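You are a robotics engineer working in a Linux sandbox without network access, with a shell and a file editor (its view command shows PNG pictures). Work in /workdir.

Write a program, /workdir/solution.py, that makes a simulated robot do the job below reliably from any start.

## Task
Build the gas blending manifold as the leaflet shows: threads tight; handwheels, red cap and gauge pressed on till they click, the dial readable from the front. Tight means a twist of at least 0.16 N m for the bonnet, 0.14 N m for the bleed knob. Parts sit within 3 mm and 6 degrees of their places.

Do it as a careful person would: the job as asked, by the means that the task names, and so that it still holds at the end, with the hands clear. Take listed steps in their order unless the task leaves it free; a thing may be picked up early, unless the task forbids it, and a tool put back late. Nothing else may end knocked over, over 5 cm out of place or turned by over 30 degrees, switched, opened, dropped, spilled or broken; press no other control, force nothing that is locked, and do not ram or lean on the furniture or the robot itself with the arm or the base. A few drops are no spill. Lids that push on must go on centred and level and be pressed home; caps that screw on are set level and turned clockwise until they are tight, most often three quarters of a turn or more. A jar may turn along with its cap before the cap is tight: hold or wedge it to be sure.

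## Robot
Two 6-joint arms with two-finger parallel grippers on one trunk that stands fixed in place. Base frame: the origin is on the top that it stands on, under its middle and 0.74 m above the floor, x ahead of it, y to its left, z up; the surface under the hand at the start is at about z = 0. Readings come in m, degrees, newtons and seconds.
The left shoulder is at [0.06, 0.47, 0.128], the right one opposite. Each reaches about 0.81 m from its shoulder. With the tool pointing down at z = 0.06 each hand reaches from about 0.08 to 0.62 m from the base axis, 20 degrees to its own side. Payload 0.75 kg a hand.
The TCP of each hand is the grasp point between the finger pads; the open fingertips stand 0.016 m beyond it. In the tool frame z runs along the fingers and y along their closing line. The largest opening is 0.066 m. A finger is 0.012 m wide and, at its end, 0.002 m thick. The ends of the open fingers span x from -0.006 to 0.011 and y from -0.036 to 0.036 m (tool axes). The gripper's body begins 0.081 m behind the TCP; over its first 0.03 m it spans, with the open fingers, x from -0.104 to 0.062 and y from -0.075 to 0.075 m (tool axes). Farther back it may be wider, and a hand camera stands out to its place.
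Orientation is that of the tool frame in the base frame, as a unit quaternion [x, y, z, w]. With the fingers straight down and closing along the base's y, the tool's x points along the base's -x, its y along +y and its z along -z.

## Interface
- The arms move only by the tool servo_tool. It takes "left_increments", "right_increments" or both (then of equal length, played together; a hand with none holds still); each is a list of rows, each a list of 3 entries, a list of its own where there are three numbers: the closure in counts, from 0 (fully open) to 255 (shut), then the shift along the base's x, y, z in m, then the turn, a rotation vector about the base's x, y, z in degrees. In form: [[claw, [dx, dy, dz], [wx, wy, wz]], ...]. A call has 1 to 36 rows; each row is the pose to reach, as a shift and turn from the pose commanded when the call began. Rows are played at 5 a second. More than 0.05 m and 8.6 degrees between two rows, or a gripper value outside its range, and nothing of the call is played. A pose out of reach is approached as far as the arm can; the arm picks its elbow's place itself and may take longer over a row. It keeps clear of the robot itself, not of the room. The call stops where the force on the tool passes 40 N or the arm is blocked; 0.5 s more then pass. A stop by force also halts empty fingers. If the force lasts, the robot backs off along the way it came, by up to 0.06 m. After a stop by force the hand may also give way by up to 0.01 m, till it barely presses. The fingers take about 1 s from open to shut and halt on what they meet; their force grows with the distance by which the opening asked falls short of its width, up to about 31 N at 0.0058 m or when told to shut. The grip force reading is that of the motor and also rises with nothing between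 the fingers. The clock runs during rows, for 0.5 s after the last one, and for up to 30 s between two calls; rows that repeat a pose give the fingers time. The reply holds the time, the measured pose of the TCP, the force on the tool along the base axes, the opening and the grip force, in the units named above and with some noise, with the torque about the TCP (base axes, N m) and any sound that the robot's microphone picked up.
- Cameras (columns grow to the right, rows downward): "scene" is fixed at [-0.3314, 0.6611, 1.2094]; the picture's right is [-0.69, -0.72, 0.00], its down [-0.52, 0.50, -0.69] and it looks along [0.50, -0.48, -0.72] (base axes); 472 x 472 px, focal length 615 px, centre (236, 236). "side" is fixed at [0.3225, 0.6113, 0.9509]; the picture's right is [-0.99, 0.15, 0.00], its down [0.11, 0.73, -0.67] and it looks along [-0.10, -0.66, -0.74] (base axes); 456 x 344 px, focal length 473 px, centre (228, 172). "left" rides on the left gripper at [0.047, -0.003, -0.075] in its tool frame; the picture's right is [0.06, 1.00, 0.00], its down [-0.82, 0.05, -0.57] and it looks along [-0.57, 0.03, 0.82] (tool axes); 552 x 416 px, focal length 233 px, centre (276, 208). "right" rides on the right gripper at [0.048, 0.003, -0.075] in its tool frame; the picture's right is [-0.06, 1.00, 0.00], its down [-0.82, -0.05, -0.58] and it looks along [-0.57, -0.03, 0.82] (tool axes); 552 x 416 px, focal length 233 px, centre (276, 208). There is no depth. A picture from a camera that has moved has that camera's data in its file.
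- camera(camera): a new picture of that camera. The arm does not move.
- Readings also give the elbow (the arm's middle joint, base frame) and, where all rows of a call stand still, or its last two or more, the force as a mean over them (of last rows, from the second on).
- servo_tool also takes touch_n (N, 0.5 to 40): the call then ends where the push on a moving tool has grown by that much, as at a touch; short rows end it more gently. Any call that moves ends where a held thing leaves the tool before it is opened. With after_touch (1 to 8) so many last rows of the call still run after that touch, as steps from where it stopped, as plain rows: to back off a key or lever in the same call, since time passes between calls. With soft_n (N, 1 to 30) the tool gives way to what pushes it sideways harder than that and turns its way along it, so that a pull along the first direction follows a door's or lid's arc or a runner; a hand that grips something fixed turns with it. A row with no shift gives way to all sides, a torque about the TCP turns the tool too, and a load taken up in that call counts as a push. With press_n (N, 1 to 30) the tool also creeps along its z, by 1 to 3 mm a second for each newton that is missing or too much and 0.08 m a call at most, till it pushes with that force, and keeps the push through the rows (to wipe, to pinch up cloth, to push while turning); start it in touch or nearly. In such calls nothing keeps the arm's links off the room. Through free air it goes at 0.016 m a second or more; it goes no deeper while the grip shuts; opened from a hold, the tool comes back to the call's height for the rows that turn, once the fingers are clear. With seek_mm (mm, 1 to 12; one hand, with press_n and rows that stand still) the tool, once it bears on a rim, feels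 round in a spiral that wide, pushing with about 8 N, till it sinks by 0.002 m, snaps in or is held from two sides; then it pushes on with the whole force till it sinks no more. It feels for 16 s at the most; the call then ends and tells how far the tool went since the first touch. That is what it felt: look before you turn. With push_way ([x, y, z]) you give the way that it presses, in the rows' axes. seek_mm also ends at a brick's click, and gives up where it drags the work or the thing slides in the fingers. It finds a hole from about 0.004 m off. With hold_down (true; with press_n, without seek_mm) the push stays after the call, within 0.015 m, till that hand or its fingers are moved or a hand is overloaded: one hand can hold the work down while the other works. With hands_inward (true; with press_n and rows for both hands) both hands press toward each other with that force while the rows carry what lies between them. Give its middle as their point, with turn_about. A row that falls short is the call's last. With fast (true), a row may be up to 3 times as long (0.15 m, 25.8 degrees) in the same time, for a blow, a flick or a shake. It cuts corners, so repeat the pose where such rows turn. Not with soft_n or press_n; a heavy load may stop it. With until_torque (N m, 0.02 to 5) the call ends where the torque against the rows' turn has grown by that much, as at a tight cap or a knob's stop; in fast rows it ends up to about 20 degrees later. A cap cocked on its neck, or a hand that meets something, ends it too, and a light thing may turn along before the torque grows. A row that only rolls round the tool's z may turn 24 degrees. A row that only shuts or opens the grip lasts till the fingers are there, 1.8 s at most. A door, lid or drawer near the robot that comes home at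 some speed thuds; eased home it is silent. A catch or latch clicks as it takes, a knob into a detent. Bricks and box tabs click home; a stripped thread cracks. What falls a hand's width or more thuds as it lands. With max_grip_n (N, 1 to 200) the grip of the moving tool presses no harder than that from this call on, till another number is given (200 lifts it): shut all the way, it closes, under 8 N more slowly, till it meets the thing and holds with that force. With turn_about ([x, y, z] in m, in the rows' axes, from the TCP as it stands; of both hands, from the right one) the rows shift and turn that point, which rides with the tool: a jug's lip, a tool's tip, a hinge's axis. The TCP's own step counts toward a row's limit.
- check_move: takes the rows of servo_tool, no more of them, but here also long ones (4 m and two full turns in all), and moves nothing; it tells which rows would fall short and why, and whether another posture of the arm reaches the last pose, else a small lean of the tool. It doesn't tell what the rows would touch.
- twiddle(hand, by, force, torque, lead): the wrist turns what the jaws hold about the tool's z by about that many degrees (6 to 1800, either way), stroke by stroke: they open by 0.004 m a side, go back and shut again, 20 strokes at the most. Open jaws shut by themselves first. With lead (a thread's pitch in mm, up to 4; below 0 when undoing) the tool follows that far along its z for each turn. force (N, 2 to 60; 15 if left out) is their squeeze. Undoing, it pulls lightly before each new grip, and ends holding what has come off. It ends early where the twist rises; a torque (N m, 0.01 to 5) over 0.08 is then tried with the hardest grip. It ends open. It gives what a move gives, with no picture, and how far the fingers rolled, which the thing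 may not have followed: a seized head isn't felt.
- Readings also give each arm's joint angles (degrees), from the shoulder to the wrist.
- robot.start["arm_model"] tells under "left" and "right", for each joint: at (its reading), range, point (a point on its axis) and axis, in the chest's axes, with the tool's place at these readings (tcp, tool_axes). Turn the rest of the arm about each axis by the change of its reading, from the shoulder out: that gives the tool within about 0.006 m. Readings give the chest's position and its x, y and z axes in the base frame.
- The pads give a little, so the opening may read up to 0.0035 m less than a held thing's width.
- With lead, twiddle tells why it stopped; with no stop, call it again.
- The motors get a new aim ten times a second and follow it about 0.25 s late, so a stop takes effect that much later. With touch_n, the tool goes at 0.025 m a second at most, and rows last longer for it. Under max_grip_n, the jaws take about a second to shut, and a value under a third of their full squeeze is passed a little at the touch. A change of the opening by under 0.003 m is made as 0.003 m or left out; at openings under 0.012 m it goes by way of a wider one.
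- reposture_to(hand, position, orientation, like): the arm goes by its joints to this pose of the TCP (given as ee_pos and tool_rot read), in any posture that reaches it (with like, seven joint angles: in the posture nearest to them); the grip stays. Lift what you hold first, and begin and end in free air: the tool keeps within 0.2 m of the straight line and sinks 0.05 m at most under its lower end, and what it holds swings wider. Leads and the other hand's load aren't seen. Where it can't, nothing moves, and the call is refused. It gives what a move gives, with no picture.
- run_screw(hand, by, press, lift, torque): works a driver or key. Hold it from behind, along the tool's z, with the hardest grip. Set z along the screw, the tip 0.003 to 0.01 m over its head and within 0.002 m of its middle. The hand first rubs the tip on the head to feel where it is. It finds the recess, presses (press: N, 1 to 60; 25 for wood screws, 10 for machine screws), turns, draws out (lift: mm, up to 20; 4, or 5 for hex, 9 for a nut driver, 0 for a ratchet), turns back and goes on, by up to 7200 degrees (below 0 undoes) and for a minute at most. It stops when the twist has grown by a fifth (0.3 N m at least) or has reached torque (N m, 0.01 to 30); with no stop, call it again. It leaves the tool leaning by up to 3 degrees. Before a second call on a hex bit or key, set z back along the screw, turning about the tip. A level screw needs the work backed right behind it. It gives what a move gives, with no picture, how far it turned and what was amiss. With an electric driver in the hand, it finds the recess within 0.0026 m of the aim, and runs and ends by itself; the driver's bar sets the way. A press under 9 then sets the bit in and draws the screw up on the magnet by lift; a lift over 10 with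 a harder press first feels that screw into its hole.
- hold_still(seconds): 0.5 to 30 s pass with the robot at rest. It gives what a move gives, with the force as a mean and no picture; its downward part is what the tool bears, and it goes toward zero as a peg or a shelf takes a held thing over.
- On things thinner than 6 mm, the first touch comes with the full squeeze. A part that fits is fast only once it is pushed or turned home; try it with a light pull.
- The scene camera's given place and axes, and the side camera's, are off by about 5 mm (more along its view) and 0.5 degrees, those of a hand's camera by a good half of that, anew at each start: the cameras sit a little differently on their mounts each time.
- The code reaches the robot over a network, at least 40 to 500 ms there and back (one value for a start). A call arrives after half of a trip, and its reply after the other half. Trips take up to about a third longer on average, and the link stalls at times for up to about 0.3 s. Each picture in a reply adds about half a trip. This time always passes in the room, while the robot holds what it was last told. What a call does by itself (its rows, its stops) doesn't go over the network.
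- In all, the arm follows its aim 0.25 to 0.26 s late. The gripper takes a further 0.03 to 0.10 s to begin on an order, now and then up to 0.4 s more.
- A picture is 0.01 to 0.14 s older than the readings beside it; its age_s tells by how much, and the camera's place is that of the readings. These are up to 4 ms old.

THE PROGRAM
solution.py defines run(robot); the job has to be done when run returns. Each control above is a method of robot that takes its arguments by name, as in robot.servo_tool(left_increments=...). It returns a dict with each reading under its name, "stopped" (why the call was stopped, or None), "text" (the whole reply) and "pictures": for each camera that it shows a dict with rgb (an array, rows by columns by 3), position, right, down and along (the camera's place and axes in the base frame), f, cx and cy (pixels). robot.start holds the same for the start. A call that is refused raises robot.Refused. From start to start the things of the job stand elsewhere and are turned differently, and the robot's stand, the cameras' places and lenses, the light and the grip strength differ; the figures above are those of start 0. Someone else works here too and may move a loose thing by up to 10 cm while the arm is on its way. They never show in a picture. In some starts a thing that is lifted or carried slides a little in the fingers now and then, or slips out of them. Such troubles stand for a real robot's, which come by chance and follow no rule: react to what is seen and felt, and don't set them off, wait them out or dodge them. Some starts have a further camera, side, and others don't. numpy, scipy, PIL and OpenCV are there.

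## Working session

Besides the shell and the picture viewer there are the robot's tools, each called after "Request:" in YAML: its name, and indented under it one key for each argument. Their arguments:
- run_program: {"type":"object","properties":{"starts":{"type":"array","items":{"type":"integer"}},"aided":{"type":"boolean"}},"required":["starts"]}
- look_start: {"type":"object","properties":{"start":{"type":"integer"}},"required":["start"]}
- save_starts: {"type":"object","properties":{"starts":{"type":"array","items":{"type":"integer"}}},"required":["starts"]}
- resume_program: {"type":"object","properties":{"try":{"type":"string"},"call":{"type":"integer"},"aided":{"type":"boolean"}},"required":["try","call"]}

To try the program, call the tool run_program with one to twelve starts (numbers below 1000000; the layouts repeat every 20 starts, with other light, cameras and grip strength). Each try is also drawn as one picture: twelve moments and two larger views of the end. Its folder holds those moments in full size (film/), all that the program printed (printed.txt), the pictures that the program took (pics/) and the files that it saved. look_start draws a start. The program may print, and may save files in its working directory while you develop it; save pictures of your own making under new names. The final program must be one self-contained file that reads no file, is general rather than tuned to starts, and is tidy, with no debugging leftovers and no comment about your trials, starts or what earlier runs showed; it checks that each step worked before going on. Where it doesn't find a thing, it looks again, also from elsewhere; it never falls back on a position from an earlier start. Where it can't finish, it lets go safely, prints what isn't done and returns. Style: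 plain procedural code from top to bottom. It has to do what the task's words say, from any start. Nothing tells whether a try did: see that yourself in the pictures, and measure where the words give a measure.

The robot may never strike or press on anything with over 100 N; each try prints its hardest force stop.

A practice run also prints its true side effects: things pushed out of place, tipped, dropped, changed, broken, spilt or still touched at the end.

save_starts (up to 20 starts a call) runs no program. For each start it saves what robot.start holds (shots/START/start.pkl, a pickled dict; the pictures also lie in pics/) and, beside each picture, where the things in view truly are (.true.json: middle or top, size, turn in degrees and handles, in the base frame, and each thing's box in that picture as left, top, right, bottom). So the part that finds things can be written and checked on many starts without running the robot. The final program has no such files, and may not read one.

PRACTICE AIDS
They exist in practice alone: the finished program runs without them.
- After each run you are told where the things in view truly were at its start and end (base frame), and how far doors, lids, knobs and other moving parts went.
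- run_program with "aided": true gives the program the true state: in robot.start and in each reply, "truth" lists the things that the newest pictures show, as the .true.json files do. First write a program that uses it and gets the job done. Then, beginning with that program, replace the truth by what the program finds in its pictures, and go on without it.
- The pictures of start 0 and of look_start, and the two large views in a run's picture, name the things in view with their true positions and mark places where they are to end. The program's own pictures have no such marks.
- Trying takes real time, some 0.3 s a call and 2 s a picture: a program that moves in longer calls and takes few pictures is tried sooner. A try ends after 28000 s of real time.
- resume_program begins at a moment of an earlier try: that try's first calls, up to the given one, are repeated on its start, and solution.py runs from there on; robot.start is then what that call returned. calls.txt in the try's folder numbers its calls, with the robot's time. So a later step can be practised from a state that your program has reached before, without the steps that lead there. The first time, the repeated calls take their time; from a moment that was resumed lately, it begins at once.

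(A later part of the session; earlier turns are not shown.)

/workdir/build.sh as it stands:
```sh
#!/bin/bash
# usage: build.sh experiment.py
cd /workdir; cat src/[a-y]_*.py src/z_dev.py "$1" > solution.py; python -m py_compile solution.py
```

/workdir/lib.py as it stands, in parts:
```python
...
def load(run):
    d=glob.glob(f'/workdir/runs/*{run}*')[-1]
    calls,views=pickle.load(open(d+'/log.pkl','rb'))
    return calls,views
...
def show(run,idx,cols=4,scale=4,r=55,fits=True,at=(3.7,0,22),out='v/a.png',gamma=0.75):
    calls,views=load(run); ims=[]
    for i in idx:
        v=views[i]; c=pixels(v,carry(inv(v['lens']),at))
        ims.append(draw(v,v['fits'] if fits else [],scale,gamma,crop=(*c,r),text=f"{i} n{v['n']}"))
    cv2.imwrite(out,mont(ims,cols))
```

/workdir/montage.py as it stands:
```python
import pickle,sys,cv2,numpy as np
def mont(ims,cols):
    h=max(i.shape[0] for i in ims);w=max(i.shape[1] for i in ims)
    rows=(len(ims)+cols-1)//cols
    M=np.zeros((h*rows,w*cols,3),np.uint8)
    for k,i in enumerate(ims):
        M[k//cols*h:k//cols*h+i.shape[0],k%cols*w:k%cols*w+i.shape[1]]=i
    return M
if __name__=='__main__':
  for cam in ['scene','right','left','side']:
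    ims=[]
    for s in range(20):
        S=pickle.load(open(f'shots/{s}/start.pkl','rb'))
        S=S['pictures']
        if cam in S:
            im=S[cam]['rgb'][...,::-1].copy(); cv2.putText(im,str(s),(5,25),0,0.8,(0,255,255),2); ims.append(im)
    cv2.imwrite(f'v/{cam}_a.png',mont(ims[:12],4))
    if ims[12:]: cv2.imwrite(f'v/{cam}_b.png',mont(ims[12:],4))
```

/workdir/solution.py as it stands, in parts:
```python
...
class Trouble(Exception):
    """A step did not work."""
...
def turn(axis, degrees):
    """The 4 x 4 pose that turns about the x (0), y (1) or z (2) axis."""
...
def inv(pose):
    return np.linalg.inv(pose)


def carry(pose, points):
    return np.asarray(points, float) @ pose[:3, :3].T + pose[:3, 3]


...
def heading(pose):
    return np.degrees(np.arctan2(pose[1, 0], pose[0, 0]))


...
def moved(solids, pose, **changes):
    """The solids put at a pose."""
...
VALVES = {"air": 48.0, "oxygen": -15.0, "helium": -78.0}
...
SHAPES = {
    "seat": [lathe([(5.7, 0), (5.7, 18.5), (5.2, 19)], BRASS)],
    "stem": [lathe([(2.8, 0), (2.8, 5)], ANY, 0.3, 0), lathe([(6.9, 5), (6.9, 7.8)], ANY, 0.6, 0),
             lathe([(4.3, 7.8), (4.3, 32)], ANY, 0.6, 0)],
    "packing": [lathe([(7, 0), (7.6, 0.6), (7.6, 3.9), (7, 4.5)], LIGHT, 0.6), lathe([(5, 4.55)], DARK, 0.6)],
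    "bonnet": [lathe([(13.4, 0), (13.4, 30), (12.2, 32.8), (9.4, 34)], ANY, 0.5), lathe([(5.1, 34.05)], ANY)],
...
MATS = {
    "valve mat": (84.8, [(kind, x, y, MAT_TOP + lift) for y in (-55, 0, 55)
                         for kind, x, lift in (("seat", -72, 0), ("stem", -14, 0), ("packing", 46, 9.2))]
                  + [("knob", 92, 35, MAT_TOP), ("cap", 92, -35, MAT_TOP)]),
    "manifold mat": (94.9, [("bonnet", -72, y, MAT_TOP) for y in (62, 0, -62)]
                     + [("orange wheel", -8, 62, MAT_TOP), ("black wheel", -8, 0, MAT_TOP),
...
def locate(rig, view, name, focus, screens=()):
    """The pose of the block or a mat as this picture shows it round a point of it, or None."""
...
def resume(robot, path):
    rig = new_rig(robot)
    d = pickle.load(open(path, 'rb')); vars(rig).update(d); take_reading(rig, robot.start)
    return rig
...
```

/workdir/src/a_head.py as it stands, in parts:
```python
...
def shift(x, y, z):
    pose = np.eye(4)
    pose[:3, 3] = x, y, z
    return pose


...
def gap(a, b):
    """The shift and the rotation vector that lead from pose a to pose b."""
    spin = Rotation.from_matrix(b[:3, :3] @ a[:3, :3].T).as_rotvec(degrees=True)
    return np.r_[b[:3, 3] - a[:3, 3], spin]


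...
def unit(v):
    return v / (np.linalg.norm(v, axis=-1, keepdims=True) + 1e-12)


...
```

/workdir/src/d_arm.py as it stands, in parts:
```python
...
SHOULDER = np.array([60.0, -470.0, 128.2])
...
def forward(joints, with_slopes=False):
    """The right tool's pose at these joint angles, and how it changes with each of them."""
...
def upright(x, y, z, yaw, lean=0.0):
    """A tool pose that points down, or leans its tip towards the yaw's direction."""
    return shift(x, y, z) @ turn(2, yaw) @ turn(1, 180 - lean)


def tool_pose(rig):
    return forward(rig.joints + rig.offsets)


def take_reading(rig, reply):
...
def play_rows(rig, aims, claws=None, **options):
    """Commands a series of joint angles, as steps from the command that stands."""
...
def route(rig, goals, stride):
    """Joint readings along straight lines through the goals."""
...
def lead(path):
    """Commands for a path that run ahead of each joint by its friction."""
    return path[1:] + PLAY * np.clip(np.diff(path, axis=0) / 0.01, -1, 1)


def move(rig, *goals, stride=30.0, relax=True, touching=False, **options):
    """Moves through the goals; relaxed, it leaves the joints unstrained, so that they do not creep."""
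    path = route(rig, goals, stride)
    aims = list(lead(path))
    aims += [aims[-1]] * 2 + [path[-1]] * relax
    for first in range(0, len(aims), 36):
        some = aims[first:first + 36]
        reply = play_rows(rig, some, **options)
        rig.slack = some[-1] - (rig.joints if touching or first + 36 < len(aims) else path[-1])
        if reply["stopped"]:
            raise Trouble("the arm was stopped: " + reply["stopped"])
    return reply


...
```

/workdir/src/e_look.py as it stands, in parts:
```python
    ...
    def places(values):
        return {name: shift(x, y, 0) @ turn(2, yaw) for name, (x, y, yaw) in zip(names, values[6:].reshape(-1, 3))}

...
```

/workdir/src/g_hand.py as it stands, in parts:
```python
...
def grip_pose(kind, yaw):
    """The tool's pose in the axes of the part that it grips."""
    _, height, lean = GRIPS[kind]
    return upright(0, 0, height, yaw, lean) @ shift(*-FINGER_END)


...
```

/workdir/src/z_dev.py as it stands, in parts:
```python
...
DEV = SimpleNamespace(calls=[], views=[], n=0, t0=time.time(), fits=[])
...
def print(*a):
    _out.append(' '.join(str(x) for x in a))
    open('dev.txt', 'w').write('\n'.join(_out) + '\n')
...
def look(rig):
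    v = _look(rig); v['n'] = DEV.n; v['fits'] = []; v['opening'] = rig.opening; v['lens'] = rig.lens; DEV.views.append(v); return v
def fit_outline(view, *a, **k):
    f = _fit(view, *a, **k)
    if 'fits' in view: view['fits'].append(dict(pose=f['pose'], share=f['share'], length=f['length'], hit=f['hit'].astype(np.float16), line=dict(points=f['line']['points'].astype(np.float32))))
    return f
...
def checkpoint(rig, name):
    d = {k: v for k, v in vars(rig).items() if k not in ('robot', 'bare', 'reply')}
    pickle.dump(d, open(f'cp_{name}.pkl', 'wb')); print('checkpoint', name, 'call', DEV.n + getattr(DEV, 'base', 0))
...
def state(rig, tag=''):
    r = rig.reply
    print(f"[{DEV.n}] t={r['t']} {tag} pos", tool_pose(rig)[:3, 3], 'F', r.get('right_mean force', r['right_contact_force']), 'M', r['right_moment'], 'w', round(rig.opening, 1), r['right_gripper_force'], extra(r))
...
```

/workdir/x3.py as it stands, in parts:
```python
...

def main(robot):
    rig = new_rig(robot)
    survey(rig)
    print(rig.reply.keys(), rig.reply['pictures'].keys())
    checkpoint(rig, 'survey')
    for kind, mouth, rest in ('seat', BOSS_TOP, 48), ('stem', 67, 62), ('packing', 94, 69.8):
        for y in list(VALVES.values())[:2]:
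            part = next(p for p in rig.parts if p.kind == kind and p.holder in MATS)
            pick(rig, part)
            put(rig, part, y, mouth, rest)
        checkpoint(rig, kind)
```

```bash
cd /workdir && python - <<'E'
exec(open('/workdir/lib.py').read())
d=pickle.load(open('runs/009_start7/id.pkl','rb'))
for k in range(3):
    seg=d[36*k:36*k+36]; p0=forward(seg[0][1]); tot=np.zeros(6)
    print('seg',k)
    for s,q,ja,pos,rot in seg[1:]:
        tot+=s; print(tot[:3],gap(p0,forward(q)))
E
```

```text
seg 0
[-0.08  0.12  0.  ] [ 0.   -0.1  -0.    0.01  0.   -0.11]
[-0.17  0.25  0.  ] [ 0.   -0.1  -0.1  -0.11 -0.   -0.01]
[-0.25  0.38  0.  ] [ 0.   -0.1  -0.1  -0.11 -0.   -0.01]
[-0.34  0.5   0.  ] [ 0.   -0.1  -0.2  -0.11 -0.   -0.01]
[-0.42  0.62  0.  ] [-0.   -0.1  -0.2  -0.11 -0.   -0.01]
[-0.5   0.75  0.  ] [-0.1  -0.1  -0.6  -0.23  0.11 -0.02]
[-0.59  0.88  0.  ] [-0.1   0.   -0.6  -0.23  0.11 -0.02]
[-0.67  1.    0.  ] [-0.   -0.   -0.6  -0.23  0.11 -0.02]
[-0.76  1.12  0.  ] [-0.   -0.   -0.6  -0.23  0.11 -0.02]
[-0.84  1.25  0.  ] [-0.5   0.7  -0.7  -0.11  0.11 -0.01]
[-0.92  1.38  0.  ] [-0.6   0.7  -0.7  -0.11  0.11 -0.01]
[-1.01  1.5   0.  ] [-0.6   0.7  -0.7  -0.23  0.11 -0.02]
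[-1.09  1.62  0.  ] [-0.6   0.7  -0.8  -0.23  0.11 -0.02]
[-1.18  1.75  0.  ] [-0.6   0.7  -0.8  -0.23  0.11 -0.02]
[-1.26  1.88  0.  ] [-1.2   1.3  -0.7  -0.23  0.11 -0.02]
[-1.34  2.    0.  ] [-1.2   1.3  -0.8  -0.23  0.11 -0.02]
[-1.43  2.12  0.  ] [-1.2   1.2  -0.8  -0.23  0.11 -0.02]
[-1.51  2.25  0.  ] [-1.3   1.2  -0.8  -0.23  0.11 -0.02]
[-1.6   2.38  0.  ] [-1.3   1.2  -0.8  -0.23  0.11 -0.02]
[-1.68  2.5   0.  ] [-1.3   1.2  -0.8  -0.23  0.11 -0.02]
[-1.76  2.62  0.  ] [-1.3   1.2  -0.8  -0.23  0.11 -0.02]
[-1.85  2.75  0.  ] [-2.    2.   -0.9  -0.23  0.11 -0.02]
[-1.93  2.88  0.  ] [-2.    2.   -0.9  -0.23  0.11 -0.02]
[-2.02  3.    0.  ] [-2.    2.   -0.9  -0.23  0.11 -0.02]
[-2.1   3.12  0.  ] [-2.3   2.5  -0.9  -0.23  0.11 -0.02]
[-2.18  3.25  0.  ] [-2.3   2.5  -0.9  -0.23  0.11 -0.02]
[-2.27  3.38  0.  ] [-2.3   2.6  -0.9  -0.23  0.11 -0.02]
[-2.35  3.5   0.  ] [-2.3   2.6  -0.9  -0.23  0.11 -0.02]
[-2.44  3.62  0.  ] [-2.2   2.6  -0.9  -0.23  0.11 -0.02]
[-2.52  3.75  0.  ] [-2.2   2.6  -0.9  -0.23  0.11 -0.02]
[-2.6   3.88  0.  ] [-2.2   2.6  -1.   -0.23  0.11 -0.02]
[-2.69  4.    0.  ] [-2.3   2.6  -1.1  -0.23  0.11 -0.02]
[-2.77  4.12  0.  ] [-2.8   3.1  -1.1  -0.23  0.11 -0.02]
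[-2.86  4.25  0.  ] [-2.8   3.1  -1.1  -0.23  0.11 -0.02]
[-2.94  4.38  0.  ] [-2.9   3.1  -1.2  -0.23  0.11 -0.02]
seg 1
[ 0.    0.   -0.15] [-0.   0.1 -0.4  0.  -0.   0. ]
[ 0.   0.  -0.3] [-0.2 -0.2 -0.3 -0.   0.   0. ]
[ 0.    0.   -0.45] [-0.1  -0.2  -1.   -0.11 -0.   -0.01]
[ 0.   0.  -0.6] [ 0.   -0.1  -1.3  -0.11 -0.   -0.01]
[ 0.    0.   -0.75] [-0.2  -0.1  -1.7  -0.12 -0.    0.1 ]
[ 0.   0.  -0.9] [-0.3  -0.2  -1.8  -0.12 -0.    0.1 ]
[ 0.    0.   -1.05] [-0.3  -0.3  -2.   -0.12 -0.    0.1 ]
[ 0.   0.  -1.2] [-0.4  -0.3  -2.1  -0.12 -0.    0.1 ]
[ 0.    0.   -1.35] [-0.4  -0.4  -2.2  -0.12  0.11  0.1 ]
[ 0.   0.  -1.5] [-0.4  -0.4  -2.4  -0.12  0.11  0.1 ]
[ 0.    0.   -1.65] [-0.4  -0.4  -2.5  -0.12  0.11  0.1 ]
[ 0.   0.  -1.8] [-0.4  -0.4  -2.6  -0.12  0.11  0.1 ]
[ 0.    0.   -1.95] [-0.4  -0.4  -2.7  -0.12  0.11  0.1 ]
[ 0.   0.  -2.1] [-0.4  -0.5  -2.8  -0.12  0.11  0.1 ]
[ 0.    0.   -2.25] [-0.4  -0.5  -2.9  -0.24  0.11  0.09]
[ 0.   0.  -2.4] [-0.6  -0.6  -3.   -0.24  0.11  0.09]
[ 0.    0.   -2.55] [-0.5  -0.7  -3.1  -0.24  0.11  0.09]
[ 0.   0.  -2.7] [-0.6  -0.7  -3.2  -0.24  0.11  0.09]
[ 0.    0.   -2.85] [-0.6  -0.7  -3.3  -0.24  0.11  0.09]
[ 0.  0. -3.] [-0.6  -0.7  -3.4  -0.24  0.11  0.09]
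[ 0.    0.   -3.15] [-0.6  -0.7  -3.5  -0.24  0.11  0.09]
[ 0.   0.  -3.3] [-0.3  -0.7  -3.5  -0.24  0.11  0.09]
[ 0.    0.   -3.45] [-0.3  -0.7  -3.6  -0.24  0.11  0.09]
[ 0.   0.  -3.6] [-0.3  -0.7  -3.7  -0.24  0.11  0.09]
[ 0.    0.   -3.75] [-0.4  -0.7  -3.8  -0.24  0.11  0.09]
[ 0.   0.  -3.9] [-0.4  -0.5  -4.3  -0.24  0.11  0.09]
[ 0.    0.   -4.05] [-0.4  -0.5  -4.4  -0.24  0.11  0.09]
[ 0.   0.  -4.2] [-0.4  -0.5  -4.4  -0.24  0.11  0.09]
[ 0.    0.   -4.35] [-0.3  -0.5  -4.5  -0.24  0.11  0.09]
[ 0.   0.  -4.5] [-0.1  -0.3  -4.8  -0.24  0.11  0.09]
[ 0.    0.   -4.65] [ 0.   -0.4  -5.   -0.24  0.11  0.09]
[ 0.   0.  -4.8] [ 0.   -0.4  -5.1  -0.24  0.11  0.09]
[ 0.    0.   -4.95] [ 0.   -0.4  -5.1  -0.24  0.11  0.09]
[ 0.   0.  -5.1] [ 0.   -0.5  -5.2  -0.24  0.11  0.09]
[ 0.    0.   -5.25] [ 0.   -0.5  -5.2  -0.24  0.11  0.09]
seg 2
[0.12 0.08 0.  ] [ 0.3  0.2  0.1  0.  -0.   0. ]
[0.25 0.17 0.  ] [0.5  0.4  0.3  0.11 0.   0.01]
[0.38 0.25 0.  ] [ 0.6   0.3   0.6   0.11 -0.11  0.01]
[0.5  0.34 0.  ] [ 0.8   0.4   0.7   0.11 -0.11  0.01]
[0.62 0.42 0.  ] [ 0.9   0.5   0.8   0.11 -0.11  0.01]
[0.75 0.5  0.  ] [ 1.1   0.7   0.6   0.11 -0.11  0.01]
[0.88 0.59 0.  ] [ 1.4   0.9   0.3   0.11 -0.11  0.01]
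[1.   0.67 0.  ] [ 1.5   1.    0.3   0.11 -0.11  0.01]
[1.12 0.76 0.  ] [ 1.6   1.1   0.4   0.11 -0.11  0.01]
[1.25 0.84 0.  ] [ 2.1   1.1  -0.    0.11 -0.11  0.01]
[1.38 0.92 0.  ] [ 2.2   1.2  -0.    0.11 -0.11  0.01]
[1.5  1.01 0.  ] [ 2.4   1.3   0.1   0.11 -0.11  0.01]
[1.62 1.09 0.  ] [ 2.5   1.4   0.2   0.11 -0.11  0.01]
[1.75 1.18 0.  ] [ 2.6   1.6   0.1   0.11 -0.11  0.01]
[1.88 1.26 0.  ] [ 2.6   1.9  -0.    0.11 -0.11  0.01]
[2.   1.34 0.  ] [ 2.7   2.    0.1   0.23 -0.11  0.02]
[2.12 1.43 0.  ] [ 2.8   2.1   0.2   0.23 -0.23  0.02]
[2.25 1.51 0.  ] [ 3.    2.1   0.3   0.23 -0.23  0.02]
[2.38 1.6  0.  ] [ 3.1   2.2  -0.1   0.11 -0.11  0.01]
[2.5  1.68 0.  ] [ 3.2   2.2  -0.3   0.11 -0.11  0.01]
[2.62 1.76 0.  ] [ 3.3   2.3  -0.2   0.11 -0.11  0.01]
[2.75 1.85 0.  ] [ 3.4   2.4  -0.1   0.23 -0.11  0.02]
[2.88 1.93 0.  ] [ 3.6   2.5  -0.3   0.11 -0.11  0.01]
[3.   2.02 0.  ] [ 3.7   2.6  -0.1   0.11 -0.11  0.01]
[3.12 2.1  0.  ] [ 3.9   3.    0.1   0.23 -0.23  0.02]
[3.25 2.18 0.  ] [ 4.    3.1   0.2   0.23 -0.23  0.02]
[3.38 2.27 0.  ] [ 4.1   3.2   0.3   0.23 -0.23  0.02]
[3.5  2.35 0.  ] [ 4.2   3.3   0.4   0.23 -0.23  0.02]
[3.62 2.44 0.  ] [ 4.3   3.3   0.4   0.23 -0.23  0.02]
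[3.75 2.52 0.  ] [ 4.4   3.4   0.5   0.23 -0.23  0.02]
[3.88 2.6  0.  ] [ 4.5   3.2  -0.1   0.23 -0.11  0.02]
[4.   2.69 0.  ] [ 4.6   3.3  -0.    0.23 -0.23  0.02]
[4.12 2.77 0.  ] [ 4.7   3.4   0.2   0.23 -0.23  0.02]
[4.25 2.86 0.  ] [ 4.8   3.5   0.3   0.23 -0.23  0.02]
[4.38 2.94 0.  ] [ 4.9   3.6   0.3   0.23 -0.23  0.02]
```

```bash
cd /workdir && python - <<'E'
s=open('x4.py').read()
i=s.index('def main')
open('src/z_dev.py','a').write(s[:i])
E
cat > x4.py <<'E'
def main(robot):
    rig = resume(robot, '/workdir/runs/010_start1/cp_survey.pkl')
    B = rig.places['block']
    goal = B @ shift(0, -15, 125) @ grip_pose('seat', 40)
    move(rig, shift(0, 0, 60) @ goal, shift(0, 0, 10) @ goal)
    across = unit(np.cross([0, 0, 1], goal[:3, 3] - SHOULDER)); out = np.cross(across, [0, 0, 1]); up = np.array([0, 0, 1.])
    A = np.array([out, across, up])
    def go(steps, **k):
        take_reading(rig, robot.servo_tool(right_increments=[[0, (np.array(s) @ A / 1000).tolist(), [0, 0, 0]] for s in steps], **k))
    go([(0, 0, -15)] * 2)
    for name, rows, n, k in [('1x0.5', [-.5], 8, {}), ('1x1', [-1], 8, {}), ('1x2', [-2], 8, {}), ('1x4', [-4], 8, {}), ('8x0.5', -0.5 * np.arange(1, 9), 8, {}), ('4x1', -1. * np.arange(1, 5), 8, {}), ('1x4+hold', [-4] * 4, 8, {}), ('touch', [-4], 8, dict(touch_n=20)), ('there and back 2', [-2, 0], 6, {}), ('still', [0, 0, 0], 6, {})]:
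        go([(0, 0, 25), (0, 5, 25), (0, 5, 25), (0, 0, 0), (0, 0, 0)])
        p0 = tool_pose(rig)[:3, 3]; res = []
        for i in range(n):
            go([(0, 0, z) for z in rows], **k)
            res.append(A @ (tool_pose(rig)[:3, 3] - p0) - [0, 0, (i + 1) * rows[-1]])
        print(name); print(np.array(res).T)
        go([(0, 0, -n * rows[-1])])
E
./build.sh x4.py
```

```text
(no output)
```

Request:
resume_program:
  try: "010_start1"
  call: 12

```text
start 1: the program ran to its end; ended at 165 s after 98 calls; force stops 0; side effects: none; picture: runs/012_start1/film.png
truly, at the start (base frame, m): manifold block middle [0.302, -0.249, 0.033], turned -86.0 degrees; valve seat middle [0.248, 0.1, 0.017], turned -90.0 degrees; valve stem middle [0.306, 0.1, 0.024], turned -90.0 degrees; stem packing middle [0.366, 0.1, 0.02], turned -90.0 degrees; valve seat middle [0.248, 0.045, 0.017], turned -90.0 degrees; valve stem middle [0.306, 0.045, 0.024], turned -90.0 degrees; stem packing middle [0.366, 0.045, 0.02], turned -90.0 degrees; valve seat middle [0.248, -0.01, 0.017], turned -90.0 degrees; valve stem middle [0.306, -0.01, 0.024], turned -90.0 degrees; stem packing middle [0.366, -0.01, 0.02], turned -90.0 degrees; bonnet middle [0.248, -0.473, 0.025], turned -90.0 degrees; black handwheel middle [0.312, -0.535, 0.018], turned -90.0 degrees; bonnet middle [0.248, -0.535, 0.025], turned -90.0 degrees; green handwheel middle [0.312, -0.597, 0.018], turned -90.0 degrees; bonnet middle [0.248, -0.597, 0.025], turned -90.0 degrees; orange handwheel middle [0.312, -0.473, 0.018], turned -90.0 degrees
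truly, at the end (base frame, m): manifold block middle [0.302, -0.249, 0.033], turned -86.0 degrees; valve seat middle [0.248, 0.1, 0.017], turned -90.0 degrees; valve stem middle [0.306, 0.1, 0.024], turned -90.0 degrees; stem packing middle [0.366, 0.1, 0.02], turned -90.0 degrees; valve seat middle [0.248, 0.045, 0.017], turned -90.0 degrees; valve stem middle [0.306, 0.045, 0.024], turned -90.0 degrees; stem packing middle [0.366, 0.045, 0.02], turned -90.0 degrees; valve seat middle [0.248, -0.01, 0.017], turned -90.0 degrees; valve stem middle [0.306, -0.01, 0.024], turned -90.0 degrees; stem packing middle [0.366, -0.01, 0.02], turned -90.0 degrees; bonnet middle [0.248, -0.473, 0.025], turned -90.0 degrees; black handwheel middle [0.312, -0.535, 0.018], turned -90.0 degrees; bonnet middle [0.248, -0.535, 0.025], turned -90.0 degrees; green handwheel middle [0.312, -0.597, 0.018], turned -90.0 degrees; bonnet middle [0.248, -0.597, 0.025], turned -90.0 degrees; orange handwheel middle [0.312, -0.473, 0.018], turned -90.0 degrees
[[-0.13 -0.27 -0.41 -0.78 -0.92 -0.99]
 [ 0.01 -0.14 -0.16 -0.25 -0.26 -0.34]
 [-0.38 -0.58 -0.88 -1.39 -1.59 -1.79]] real time 130
```

```bash
cd /workdir && cat $(ls -d runs/* | tail -1)/dev.txt
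```

```text
1x0.5
[[-0.36 -0.19 -0.56 -0.64  0.06 -0.07 -0.28  0.64]
 [-0.26 -0.29 -0.11 -0.02 -0.08 -0.05 -0.18 -0.31]
 [-1.01 -0.9  -1.49 -1.27 -1.51 -1.17 -1.1  -1.63]]
1x1
[[ 0.3  -0.37 -0.34  0.02 -0.62 -0.18  0.08 -0.12]
 [-0.2  -0.2  -0.21 -0.32 -0.34 -0.48 -0.23 -0.35]
 [-0.7  -1.31 -0.69 -0.99 -1.7  -1.09 -0.7  -0.7 ]]
1x2
[[-0.87 -0.92 -1.05 -1.4  -1.24 -1.02 -0.32 -0.45]
 [-0.09 -0.01 -0.23 -0.26 -0.46 -0.61 -0.54 -0.59]
 [-0.01 -0.42 -0.21 -0.32  0.08  0.08  0.37  0.59]]
1x4
[[-0.28 -0.14  0.3   0.23 -0.18 -0.31  0.54  0.55]
 [-0.01 -0.88 -1.07 -1.19 -1.34 -1.52 -2.49 -2.71]
 [-0.09 -1.4  -1.81 -1.92 -1.5  -1.31 -1.52 -2.02]]
8x0.5
[[-0.4  -0.48  0.4   0.79 -0.2   0.37 -0.04  0.04]
 [-0.31 -0.3  -0.59 -0.99 -1.04 -1.19 -1.39 -1.66]
 [ 0.1  -0.22 -0.89 -1.3  -0.71 -0.31 -0.12 -0.33]]
4x1
[[-1.74 -1.26 -0.91 -1.67 -1.36 -2.05 -1.56 -1.06]
 [-0.69 -0.98 -1.07 -1.2  -1.22 -1.72 -1.81 -1.94]
 [-0.41  0.2  -0.29 -0.29 -0.18 -0.1   0.39  0.18]]
1x4+hold
[[-0.22 -0.57  0.11  0.02 -1.07 -1.01 -0.47 -0.25]
 [ 0.04 -0.09 -0.6  -0.46 -0.95 -0.91 -1.43 -1.69]
 [ 0.19 -0.02 -0.22 -0.54 -0.74 -0.05 -0.05 -0.05]]
touch
[[ 0.65  0.59  0.29  0.2   0.02  0.04 -0.24  0.59]
 [-0.95 -1.05 -0.97 -1.09 -1.52 -1.84 -1.89 -2.58]
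 [ 0.42  0.61  0.6   0.75 -0.06 -0.06  0.33 -0.47]]
there and back 2
[[ 0.66  0.77  0.91  0.68  0.68  0.82]
 [-1.3  -1.36 -1.24 -1.31 -1.31 -1.3 ]
 [-1.99 -2.45 -3.53 -3.93 -4.03 -3.93]]
still
[[-0.13 -0.27 -0.41 -0.78 -0.92 -0.99]
 [ 0.01 -0.14 -0.16 -0.25 -0.26 -0.34]
 [-0.38 -0.58 -0.88 -1.39 -1.59 -1.79]]
```

```bash
cd /workdir && python - <<'E'
s=open('src/d_arm.py').read()
i=s.index('def move(rig')
s=s[:i]+'''def move(rig, *goals, stride=30.0, relax=True, trust=1.0, **options):
    """Moves through the goals; relaxed, it leaves the joints unstrained, so that they do not creep.

    The share of the miss that trust gives is put down to the arm, and the next move makes up for it.
    """
    path = route(rig, goals, stride)
    aims = list(lead(path))
    aims += [aims[-1], aims[-1], path[-1]] * relax
    for first in range(0, len(aims), 36):
        some = aims[first:first + 36]
        reply = play_rows(rig, some, **options)
        rig.slack = some[-1] - rig.joints
        if reply["stopped"]:
            raise Trouble("the arm was stopped: " + reply["stopped"])
    rig.slack -= trust * (path[-1] - rig.joints)
    return reply


def set_claw(rig, opening, **options):
    rig.claw = round(255 * (1 - opening / 66))
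    aim = rig.joints + rig.slack
    reply = play_rows(rig, [aim] * 2, **options)
    rig.slack = aim - rig.joints
    return reply


def lift(rig, height, **options):
    return move(rig, shift(0, 0, height) @ tool_pose(rig), **options)


def descend(rig, point, target, step=2.5):
    """Brings a point of the tool down to a target in short steps, each of which corrects the drift."""
    for _ in range(int((carry(tool_pose(rig), point) - target)[2] / step) + 3):
        way = target - carry(tool_pose(rig), point)
        if way[2] > -0.7:
            break
        way[2] = max(way[2], -step)
        move(rig, shift(*way) @ tool_pose(rig), relax=False, trust=0.5)
        print('      step', carry(tool_pose(rig), point) - target, rig.reply['right_contact_force'])
'''
open('src/d_arm.py','w').write(s)
E
cat > src/g_hand.py <<'E'


# ---------------------------------------------------------------- taking and placing parts

# For each kind of part: the width and the height at which the fingers' ends grip it, and the tool's lean.
GRIPS = {"seat": (11.4, 14.0, 25), "stem": (8.6, 16.0, 25), "packing": (15.2, 0.5, 25), "bonnet": (26.8, 18.0, 0),
         "black wheel": (38.0, 6.0, 0), "green wheel": (38.0, 6.0, 0), "orange wheel": (38.0, 6.0, 0),
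         "knob": (23.6, 13.0, 25), "cap": (15.4, 9.0, 25), "gauge": (49.4, 30.0, 0)}


def grip_pose(kind, yaw):
    """The tool's pose in the axes of the part that it grips."""
    _, height, lean = GRIPS[kind]
    return upright(0, 0, height, yaw, lean) @ shift(-0.5 if kind == "bonnet" else -3.7, 0, -16)


def sight(rig, name, focus):
    """A new picture, and the pose of the block or a mat in it."""
    view = look(rig)
    held = [part for part in rig.parts if part.holder == "hand"]
    screens = [s for part in held for s in moved(SHAPES[part.kind], inv(rig.lens) @ part.pose, margin=1.5)]
    pose = locate(rig, view, name, focus, screens)
    if pose is None:
        raise Trouble(f"the {name} is not where it was")
    return view, pose


def fit_part(view, kind, pose, spread, reaches=(4, 2, 2)):
    """Fits a part's outline, starting from a pose in the base frame."""
    fit = fit_outline(view, SHAPES[kind], inv(view["camera"]) @ pose, spread, reaches, view["screens"],
                      (0, 0, GRIPS[kind][1]))
    return view["camera"] @ fit["pose"], fit["share"]
E
cat > xlib.py <<'E'
def pick(rig, part, yaw=0):
    name = part.holder; width, height, lean = GRIPS[part.kind]
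    spot = rig.places[name] @ part.pose
    if lean: yaw = np.degrees(np.arctan2(*(spot[:2, 3] - SHOULDER[:2])[::-1])) - heading(spot)
    grip = grip_pose(part.kind, yaw)
    rig.claw = round(255 * (1 - min(66, width + 18) / 66))
    move(rig, shift(0, 0, 110) @ spot @ grip, shift(0, 0, 40) @ spot @ grip)
    view, W = sight(rig, name, part.pose[:3, 3])
    pose, share = fit_part(view, part.kind, W @ part.pose, (1, 1, 0.1, 0.5, 0.5, 0.1))
    print('pick', part.kind, 'view', len(DEV.views) - 1, 'share', round(share, 2), 'off', gap(W @ part.pose, pose), 'mat', gap(rig.places[name], W))
    move(rig, shift(0, 0, 9) @ W @ part.pose @ grip, stride=10, relax=False)
    view, W = sight(rig, name, part.pose[:3, 3])
    descend(rig, inv(grip)[:3, 3], (W @ part.pose)[:3, 3])
    set_claw(rig, 0); state(rig, 'closed')
    view, W = sight(rig, name, part.pose[:3, 3])
    pose, share = fit_part(view, part.kind, W @ part.pose, (1, 1, 0.3, 2, 2, 0.1))
    print('   gripped view', len(DEV.views) - 1, 'share', round(share, 2), 'off', gap(W @ part.pose, pose))
    part.holder, part.pose = 'hand', inv(tool_pose(rig)) @ pose @ turn(2, yaw)
    print('   in hand vs nominal', gap(np.eye(4), grip_pose(part.kind, 0) @ part.pose))
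    move(rig, shift(0, 0, 15) @ tool_pose(rig), shift(0, 0, 125) @ tool_pose(rig), stride=12); state(rig, 'lifted')

def hover(rig, part, y, mouth, yaw):
    B = rig.places['block']
    target = shift(0, y, mouth) @ turn(2, yaw)
    move(rig, B @ shift(0, y, 130) @ turn(2, yaw) @ inv(part.pose), B @ shift(0, 0, 25) @ target @ inv(part.pose))
    view, W = sight(rig, 'block', target[:3, 3])
    move(rig, W @ shift(0, 0, 12) @ target @ inv(part.pose), stride=5, relax=False)
    view, W = sight(rig, 'block', target[:3, 3])
    pose, share = fit_part(view, part.kind, tool_pose(rig) @ part.pose, (0.7, 0.7, 1.5, 2, 2, 0.1))
    print('   refit view', len(DEV.views) - 1, round(share, 2), gap(np.eye(4), inv(part.pose) @ inv(tool_pose(rig)) @ pose), 'tilt', gap(W @ target, tool_pose(rig) @ part.pose)[3:])
    return W

def where(rig, part, y, tag):
    view, W = sight(rig, 'block', (0, y, 60))
    start = tool_pose(rig) @ part.pose if part.holder == 'hand' else W @ part.pose
    pose, share = fit_part(view, part.kind, start, (0.7, 0.7, 3, 2, 2, 0.1), (8, 4, 2))
    print('  ', tag, 'view', len(DEV.views) - 1, round(share, 2), gap(shift(0, y, 0), inv(W) @ pose), 'block', gap(rig.places['block'], W))
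    return W
E
cat > x5.py <<'E'
def main(robot):
    rig = resume(robot, '/workdir/runs/010_start1/cp_packing.pkl')
    for p in rig.parts:
        if p.holder == 'block': p.pose[2, 3] = dict(seat=48.7, stem=63.2, packing=71)[p.kind]
    for y in list(VALVES.values())[:2]:
        part = next(p for p in rig.parts if p.kind == 'bonnet' and p.holder in MATS)
        pick(rig, part)
        W = hover(rig, part, y, 95, 0)
        descend(rig, part.pose[:3, 3], carry(W, (0, y, 75)), 6)
        descend(rig, part.pose[:3, 3], carry(W, (0, y, 62)))
        for i in range(6):
            lift(rig, -2.0, relax=False, trust=0); state(rig, f'down {(inv(W) @ tool_pose(rig) @ part.pose)[:3, 3] - [0, y, 0]}')
            if rig.reply['right_contact_force'][2] > 14: break
        where(rig, part, y, 'set')
        for i in range(3):
            r = take_reading(rig, robot.twiddle(hand='right', by=360, torque=0.2, lead=1.5)); state(rig, f'twiddle {(inv(W) @ tool_pose(rig) @ part.pose)[:3, 3] - [0, y, 0]} q {rig.joints}')
            where(rig, part, y, 'turned')
            if 'tight' in r['text'] or r['stopped']: break
        rig.slack *= 0
        set_claw(rig, 50)
        part.holder, part.pose = 'block', shift(0, y, 50)
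        lift(rig, 40)
        where(rig, part, y, 'released')
        lift(rig, 40)
    checkpoint(rig, 'bonnet')
E
cat > build.sh <<'E'
#!/bin/bash
# usage: build.sh experiment.py
cd /workdir; cat src/[a-y]_*.py src/z_dev.py "$@" > solution.py; python -m py_compile solution.py
E
./build.sh xlib.py x5.py
```

```text
(no output)
```

Request:
resume_program:
  try: "010_start1"
  call: 174

```text
start 1: the program ran to its end; ended at 708 s after 86 calls; force stops 0; side effects: none; picture: runs/013_start1/film.png
truly, at the start (base frame, m): manifold block middle [0.302, -0.249, 0.033], turned -86.0 degrees; valve seat middle [0.248, 0.1, 0.017], turned -90.0 degrees; valve stem middle [0.306, 0.1, 0.024], turned -90.0 degrees; stem packing middle [0.366, 0.1, 0.02], turned -90.0 degrees; valve seat middle [0.248, 0.045, 0.017], turned -90.0 degrees; valve stem middle [0.306, 0.045, 0.024], turned -90.0 degrees; stem packing middle [0.366, 0.045, 0.02], turned -90.0 degrees; valve seat middle [0.248, -0.01, 0.017], turned -90.0 degrees; valve stem middle [0.306, -0.01, 0.024], turned -90.0 degrees; stem packing middle [0.366, -0.01, 0.02], turned -90.0 degrees; bonnet middle [0.248, -0.473, 0.025], turned -90.0 degrees; black handwheel middle [0.312, -0.535, 0.018], turned -90.0 degrees; bonnet middle [0.248, -0.535, 0.025], turned -90.0 degrees; green handwheel middle [0.312, -0.597, 0.018], turned -90.0 degrees; bonnet middle [0.248, -0.597, 0.025], turned -90.0 degrees; orange handwheel middle [0.312, -0.473, 0.018], turned -90.0 degrees
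truly, at the end (base frame, m): manifold block middle [0.301, -0.251, 0.033], turned -86.0 degrees; valve seat middle [0.248, 0.099, 0.017], turned -90.0 degrees; valve stem middle [0.306, 0.099, 0.024], turned -90.0 degrees; stem packing middle [0.366, 0.1, 0.02], turned -90.0 degrees; valve stem middle [0.302, -0.266, 0.08], turned -122.0 degrees; valve stem middle [0.297, -0.203, 0.08], turned -119.0 degrees; bonnet middle [0.297, -0.203, 0.067], turned -94.0 degrees; black handwheel middle [0.312, -0.535, 0.018], turned -90.0 degrees; bonnet middle [0.302, -0.266, 0.067], turned 117.0 degrees; green handwheel middle [0.312, -0.597, 0.018], turned -90.0 degrees; bonnet middle [0.248, -0.597, 0.025], turned -90.0 degrees; orange handwheel middle [0.312, -0.473, 0.018], turned -90.0 degrees; bleed knob middle [0.412, 0.08, 0.019], turned -90.0 degrees; red outlet cap middle [0.412, 0.01, 0.017], turned -90.0 degrees; line gauge middle [0.386, -0.535, 0.03], turned -90.0 degrees; manifold leaflet middle [0.58, -0.303, 0.133], turned -91.0 degrees
checkpoint bonnet call 86 real time 890
```

```bash
cd /workdir && cat $(ls -d runs/* | tail -1)/dev.txt
```

```text
pick bonnet view 0 share 0.83 off [-0.03  0.01 -0.   -0.07 -0.05 -0.  ] mat [ 0.53 -0.54  1.23 -0.14 -0.46 -0.03]
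      step [-0.37 -0.35  4.84] [-4.7, -0.5, 0.0]
      step [1.19 0.   3.05] [1.3, -0.3, 3.6]
      step [0.76 0.36 1.04] [2.0, -0.3, 4.4]
      step [ 0.27  0.2  -0.06] [1.1, 0.4, 3.6]
[9] t=305.1 closed pos [ 239.43 -465.03   41.76] F [-0.94, 0.8, 4.75] M [-0.04, 0.02, -0.01] w 25.1 32.9 
   gripped view 2 share 0.7 off [ 0.1  -0.21 -0.02  0.08 -0.17  0.  ]
   in hand vs nominal [ 1.11 -0.08  0.72  0.14 -0.63 -0.04]
[11] t=309.6 lifted pos [ 240.72 -465.53  166.54] F [-3.1, 0.8, -4.2] M [0.05, -0.19, 0.01] w 25.1 32.7 
   refit view 4 0.8 [ 0.09 -0.03  0.42 -0.26 -0.53 -0.  ] tilt [-0.28 -0.07  0.01]
      step [ 0.38  0.38 25.55] [2.1, 1.3, 3.5]
      step [-0.12 -0.1  19.55] [0.6, 1.0, 3.5]
      step [-0.31  0.43 13.35] [1.1, 2.1, 2.2]
      step [-0.67 -0.41  7.87] [-0.7, 1.6, 2.8]
      step [0.13 0.33 2.37] [0.7, 1.5, 3.2]
      step [-0.29 -0.03 -0.82] [1.4, 0.8, 3.3]
      step [-0.07  0.08 10.11] [0.5, 1.4, 3.4]
      step [0.75 0.06 7.57] [0.5, 1.1, 2.8]
      step [0.69 0.02 5.57] [1.6, 2.0, 3.2]
      step [0.84 0.36 3.18] [0.7, 0.7, 3.0]
      step [ 0.38 -0.45  1.26] [1.4, 0.9, 3.1]
      step [-0.59 -0.42 -0.44] [1.6, 1.8, 2.7]
[28] t=329.8 down [-0.89 -0.73 59.89] pos [ 283.63 -192.62   93.05] F [0.6, 0.2, 3.4] M [-0.17, 0.14, -0.01] w 25.1 32.9 
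[29] t=330.8 down [-0.93 -0.52 57.97] pos [ 283.5  -192.56   91.13] F [1.9, 2.6, 4.3] M [-0.07, 0.12, -0.05] w 25.1 33.0 
[30] t=331.9 down [-0.99 -0.84 56.08] pos [ 283.46 -192.96   89.24] F [0.5, 2.3, 3.2] M [-0.17, 0.0, 0.04] w 25.1 33.3 
[31] t=332.9 down [-0.68 -0.61 53.79] pos [ 283.73 -192.85   86.95] F [1.0, 1.9, 3.0] M [-0.16, 0.02, 0.03] w 25.1 33.0 
[32] t=334.0 down [-0.18 -0.15 52.09] pos [ 284.11 -192.55   85.25] F [3.0, 4.0, 7.3] M [-0.4, 0.12, -0.02] w 25.1 33.1 
[33] t=335.1 down [-0.09 -0.25 52.09] pos [ 284.22 -192.65   85.25] F [0.4, 0.7, 13.3] M [-0.45, 0.15, -0.11] w 25.1 32.9 
   set view 5 0.67 [-0.14  0.04 51.81  0.64 -0.52  1.06] block [-0.53 -1.07 -0.02  0.01 -0.1  -0.03]
[35] t=399.0 twiddle [ 3.24 -1.4  50.7 ] q [ 49.6    5.85 111.6   -2.7   59.75 146.67] pos [ 288.54 -193.27   83.84] F [-1.16, -0.54, 1.38] M [-0.06, 0.18, -0.05] w 65.3 0.1 fingers rolled: 247.0 | strokes: 4
   turned view 6 0.31 [   2.89   -1.43   49.19   -0.06    0.36 -106.08] block [-0.37 -0.41  0.25 -0.01 -0.11  0.04]
[37] t=461.9 twiddle [ 4.75  1.52 34.93] q [ 49.62   7.56 112.74  -2.42  56.53 168.06] pos [ 289.83 -190.57   68.05] F [-0.48, -0.01, 2.56] M [0.03, 0.05, -0.05] w 65.7 0.0 fingers rolled: 61.0 | strokes: 2
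   turned view 7 0.2 [   4.51    2.01   35.14    0.96    2.36 -127.34] block [-0.46 -0.92 -0.1  -0.23  0.13 -0.33]
[39] t=527.4 twiddle [ 0.88 -5.91 30.73] q [ 48.55   7.56 113.69  -1.15  57.07 101.52] pos [ 287.07 -198.07   63.87] F [-1.44, -0.89, 1.1] M [-0.05, 0.13, -0.02] w 66.0 0.0 fingers rolled: 63.0 | strokes: 2 | stopped: the twist at the wrist rose to the torque asked for
   turned view 8 0.37 [  0.67  -5.18  29.93   1.05   2.14 -62.94] block [-0.52 -0.7   0.12 -0.05  0.09  0.01]
   released view 9 0.73 [-0.16  0.18 51.03 -0.46 -0.66 -0.  ] block [-0.7  -0.65  0.11 -0.07 -0.03  0.03]
pick bonnet view 10 share 0.8 off [ 0.07 -0.02  0.    0.   -0.02  0.  ] mat [ 0.75 -0.55  1.41 -0.29 -0.62 -0.04]
      step [1.08 0.32 7.76] [1.6, 0.2, 3.6]
      step [0.94 0.42 5.95] [1.2, -0.1, 4.2]
      step [0.24 0.11 3.75] [0.5, 0.2, 3.9]
      step [ 0.31 -0.34  1.24] [1.4, 0.3, 3.7]
      step [ 0.08 -0.34 -0.56] [1.4, -0.4, 3.7]
[54] t=548.2 closed pos [ 240.45 -526.58   41.32] F [4.74, -1.27, 2.26] M [-0.01, 0.2, -0.01] w 25.1 33.1 
   gripped view 12 share 0.71 off [ 0.21 -0.22  0.01 -0.49 -0.19 -0.  ]
   in hand vs nominal [ 1.65 -0.25  1.64 -0.47 -0.1   0.07]
[56] t=552.9 lifted pos [ 240.27 -526.72  166.55] F [-1.6, 0.0, -0.1] M [-0.05, -0.06, 0.0] w 25.1 33.0 
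   refit view 14 0.77 [-0.05  0.11  0.37  0.1  -0.35 -0.  ] tilt [0.15 0.09 0.14]
      step [ 0.34  0.04 26.96] [0.8, 2.4, 2.1]
      step [-0.63 -0.36 20.79] [0.5, -0.4, 3.3]
      step [-0.73 -0.74 15.68] [1.2, 0.4, 3.2]
      step [-0.62 -0.64  9.68] [1.1, -0.2, 2.8]
      step [0.16 0.21 2.74] [0.4, 1.4, 4.2]
      step [ 0.19  0.32 -0.29] [1.5, 1.1, 2.6]
      step [ 0.47 -0.29 10.21] [1.0, 0.4, 1.9]
      step [ 0.13 -0.5   8.22] [0.9, 0.0, 3.5]
      step [-0.03 -0.56  5.92] [0.4, 0.3, 3.6]
      step [-0.39 -0.04  3.52] [1.4, 0.6, 3.4]
      step [-0.52 -0.21  0.62] [1.7, 1.2, 3.6]
[72] t=571.7 down [-0.07 -0.04 60.22] pos [ 289.04 -254.9    92.5 ] F [1.4, 1.4, 2.2] M [-0.02, 0.2, -0.06] w 25.1 32.8 
[73] t=572.8 down [ 0.17  0.25 58.19] pos [ 289.18 -254.57   90.47] F [2.0, 0.7, 2.3] M [-0.08, 0.16, -0.08] w 25.1 33.4 
[74] t=573.8 down [ 0.36  0.23 56.02] pos [ 289.42 -254.57   88.3 ] F [0.3, 0.7, 3.1] M [-0.07, 0.13, -0.01] w 25.1 32.5 
[75] t=574.9 down [ 0.49  0.33 54.2 ] pos [ 289.47 -254.52   86.48] F [0.8, 0.8, 3.5] M [-0.07, 0.17, -0.05] w 25.1 33.0 
[76] t=575.9 down [ 0.32 -0.5  51.73] pos [ 289.5  -255.22   84.02] F [0.2, -0.2, 5.2] M [-0.08, 0.05, 0.03] w 25.1 33.5 
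[77] t=577.0 down [ 0.3  -0.45 51.72] pos [ 289.42 -255.24   84.  ] F [0.6, 1.0, 13.5] M [-0.27, 0.35, -0.03] w 25.1 33.7 
   set view 15 0.69 [-0.01 -0.21 51.54  0.08 -0.54 -0.11] block [-1.   -0.93  0.23 -0.07 -0.24  0.01]
[79] t=639.8 twiddle [ 3.84 -1.06 43.93] q [ 41.77   1.15 119.36  -3.27  58.88 160.52] pos [ 295.77 -254.69   76.16] F [1.7, 2.54, 2.08] M [-0.08, 0.16, -0.02] w 65.7 0.1 fingers rolled: 301.0 | strokes: 4
   turned view 16 0.24 [   2.33   -0.72   43.94   -2.12    0.96 -127.12] block [-0.32 -0.72  0.73  0.17  0.08 -0.25]
[81] t=701.3 twiddle [ 6.98  1.91 30.66] q [ 41.47   3.89 118.85  -2.55  57.62 151.64] pos [ 299.09 -251.21   62.85] F [4.5, 6.01, -3.16] M [-0.07, -0.23, 0.1] w 35.6 13.6 fingers rolled: 170.0 | strokes: 2 | stopped: the grip shut on nothing
   turned view 17 0.3 [   6.6     5.23   30.74   -2.65    2.46 -118.62] block [-1.12 -0.4   0.5  -0.19 -0.03 -0.16]
   released view 18 0.64 [ 0.02 -0.18 49.42 -1.19  0.36  0.  ] block [-1.49 -1.93  0.41  0.06 -0.34 -0.06]
checkpoint bonnet call 86
```

```bash
cd /workdir && python - <<'E'
exec(open('/workdir/lib.py').read())
show('013_start1',[2,4,5,6,9,15,16,18],scale=3,r=75,at=(0,0,22))
E
```

```text
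(no output)
```

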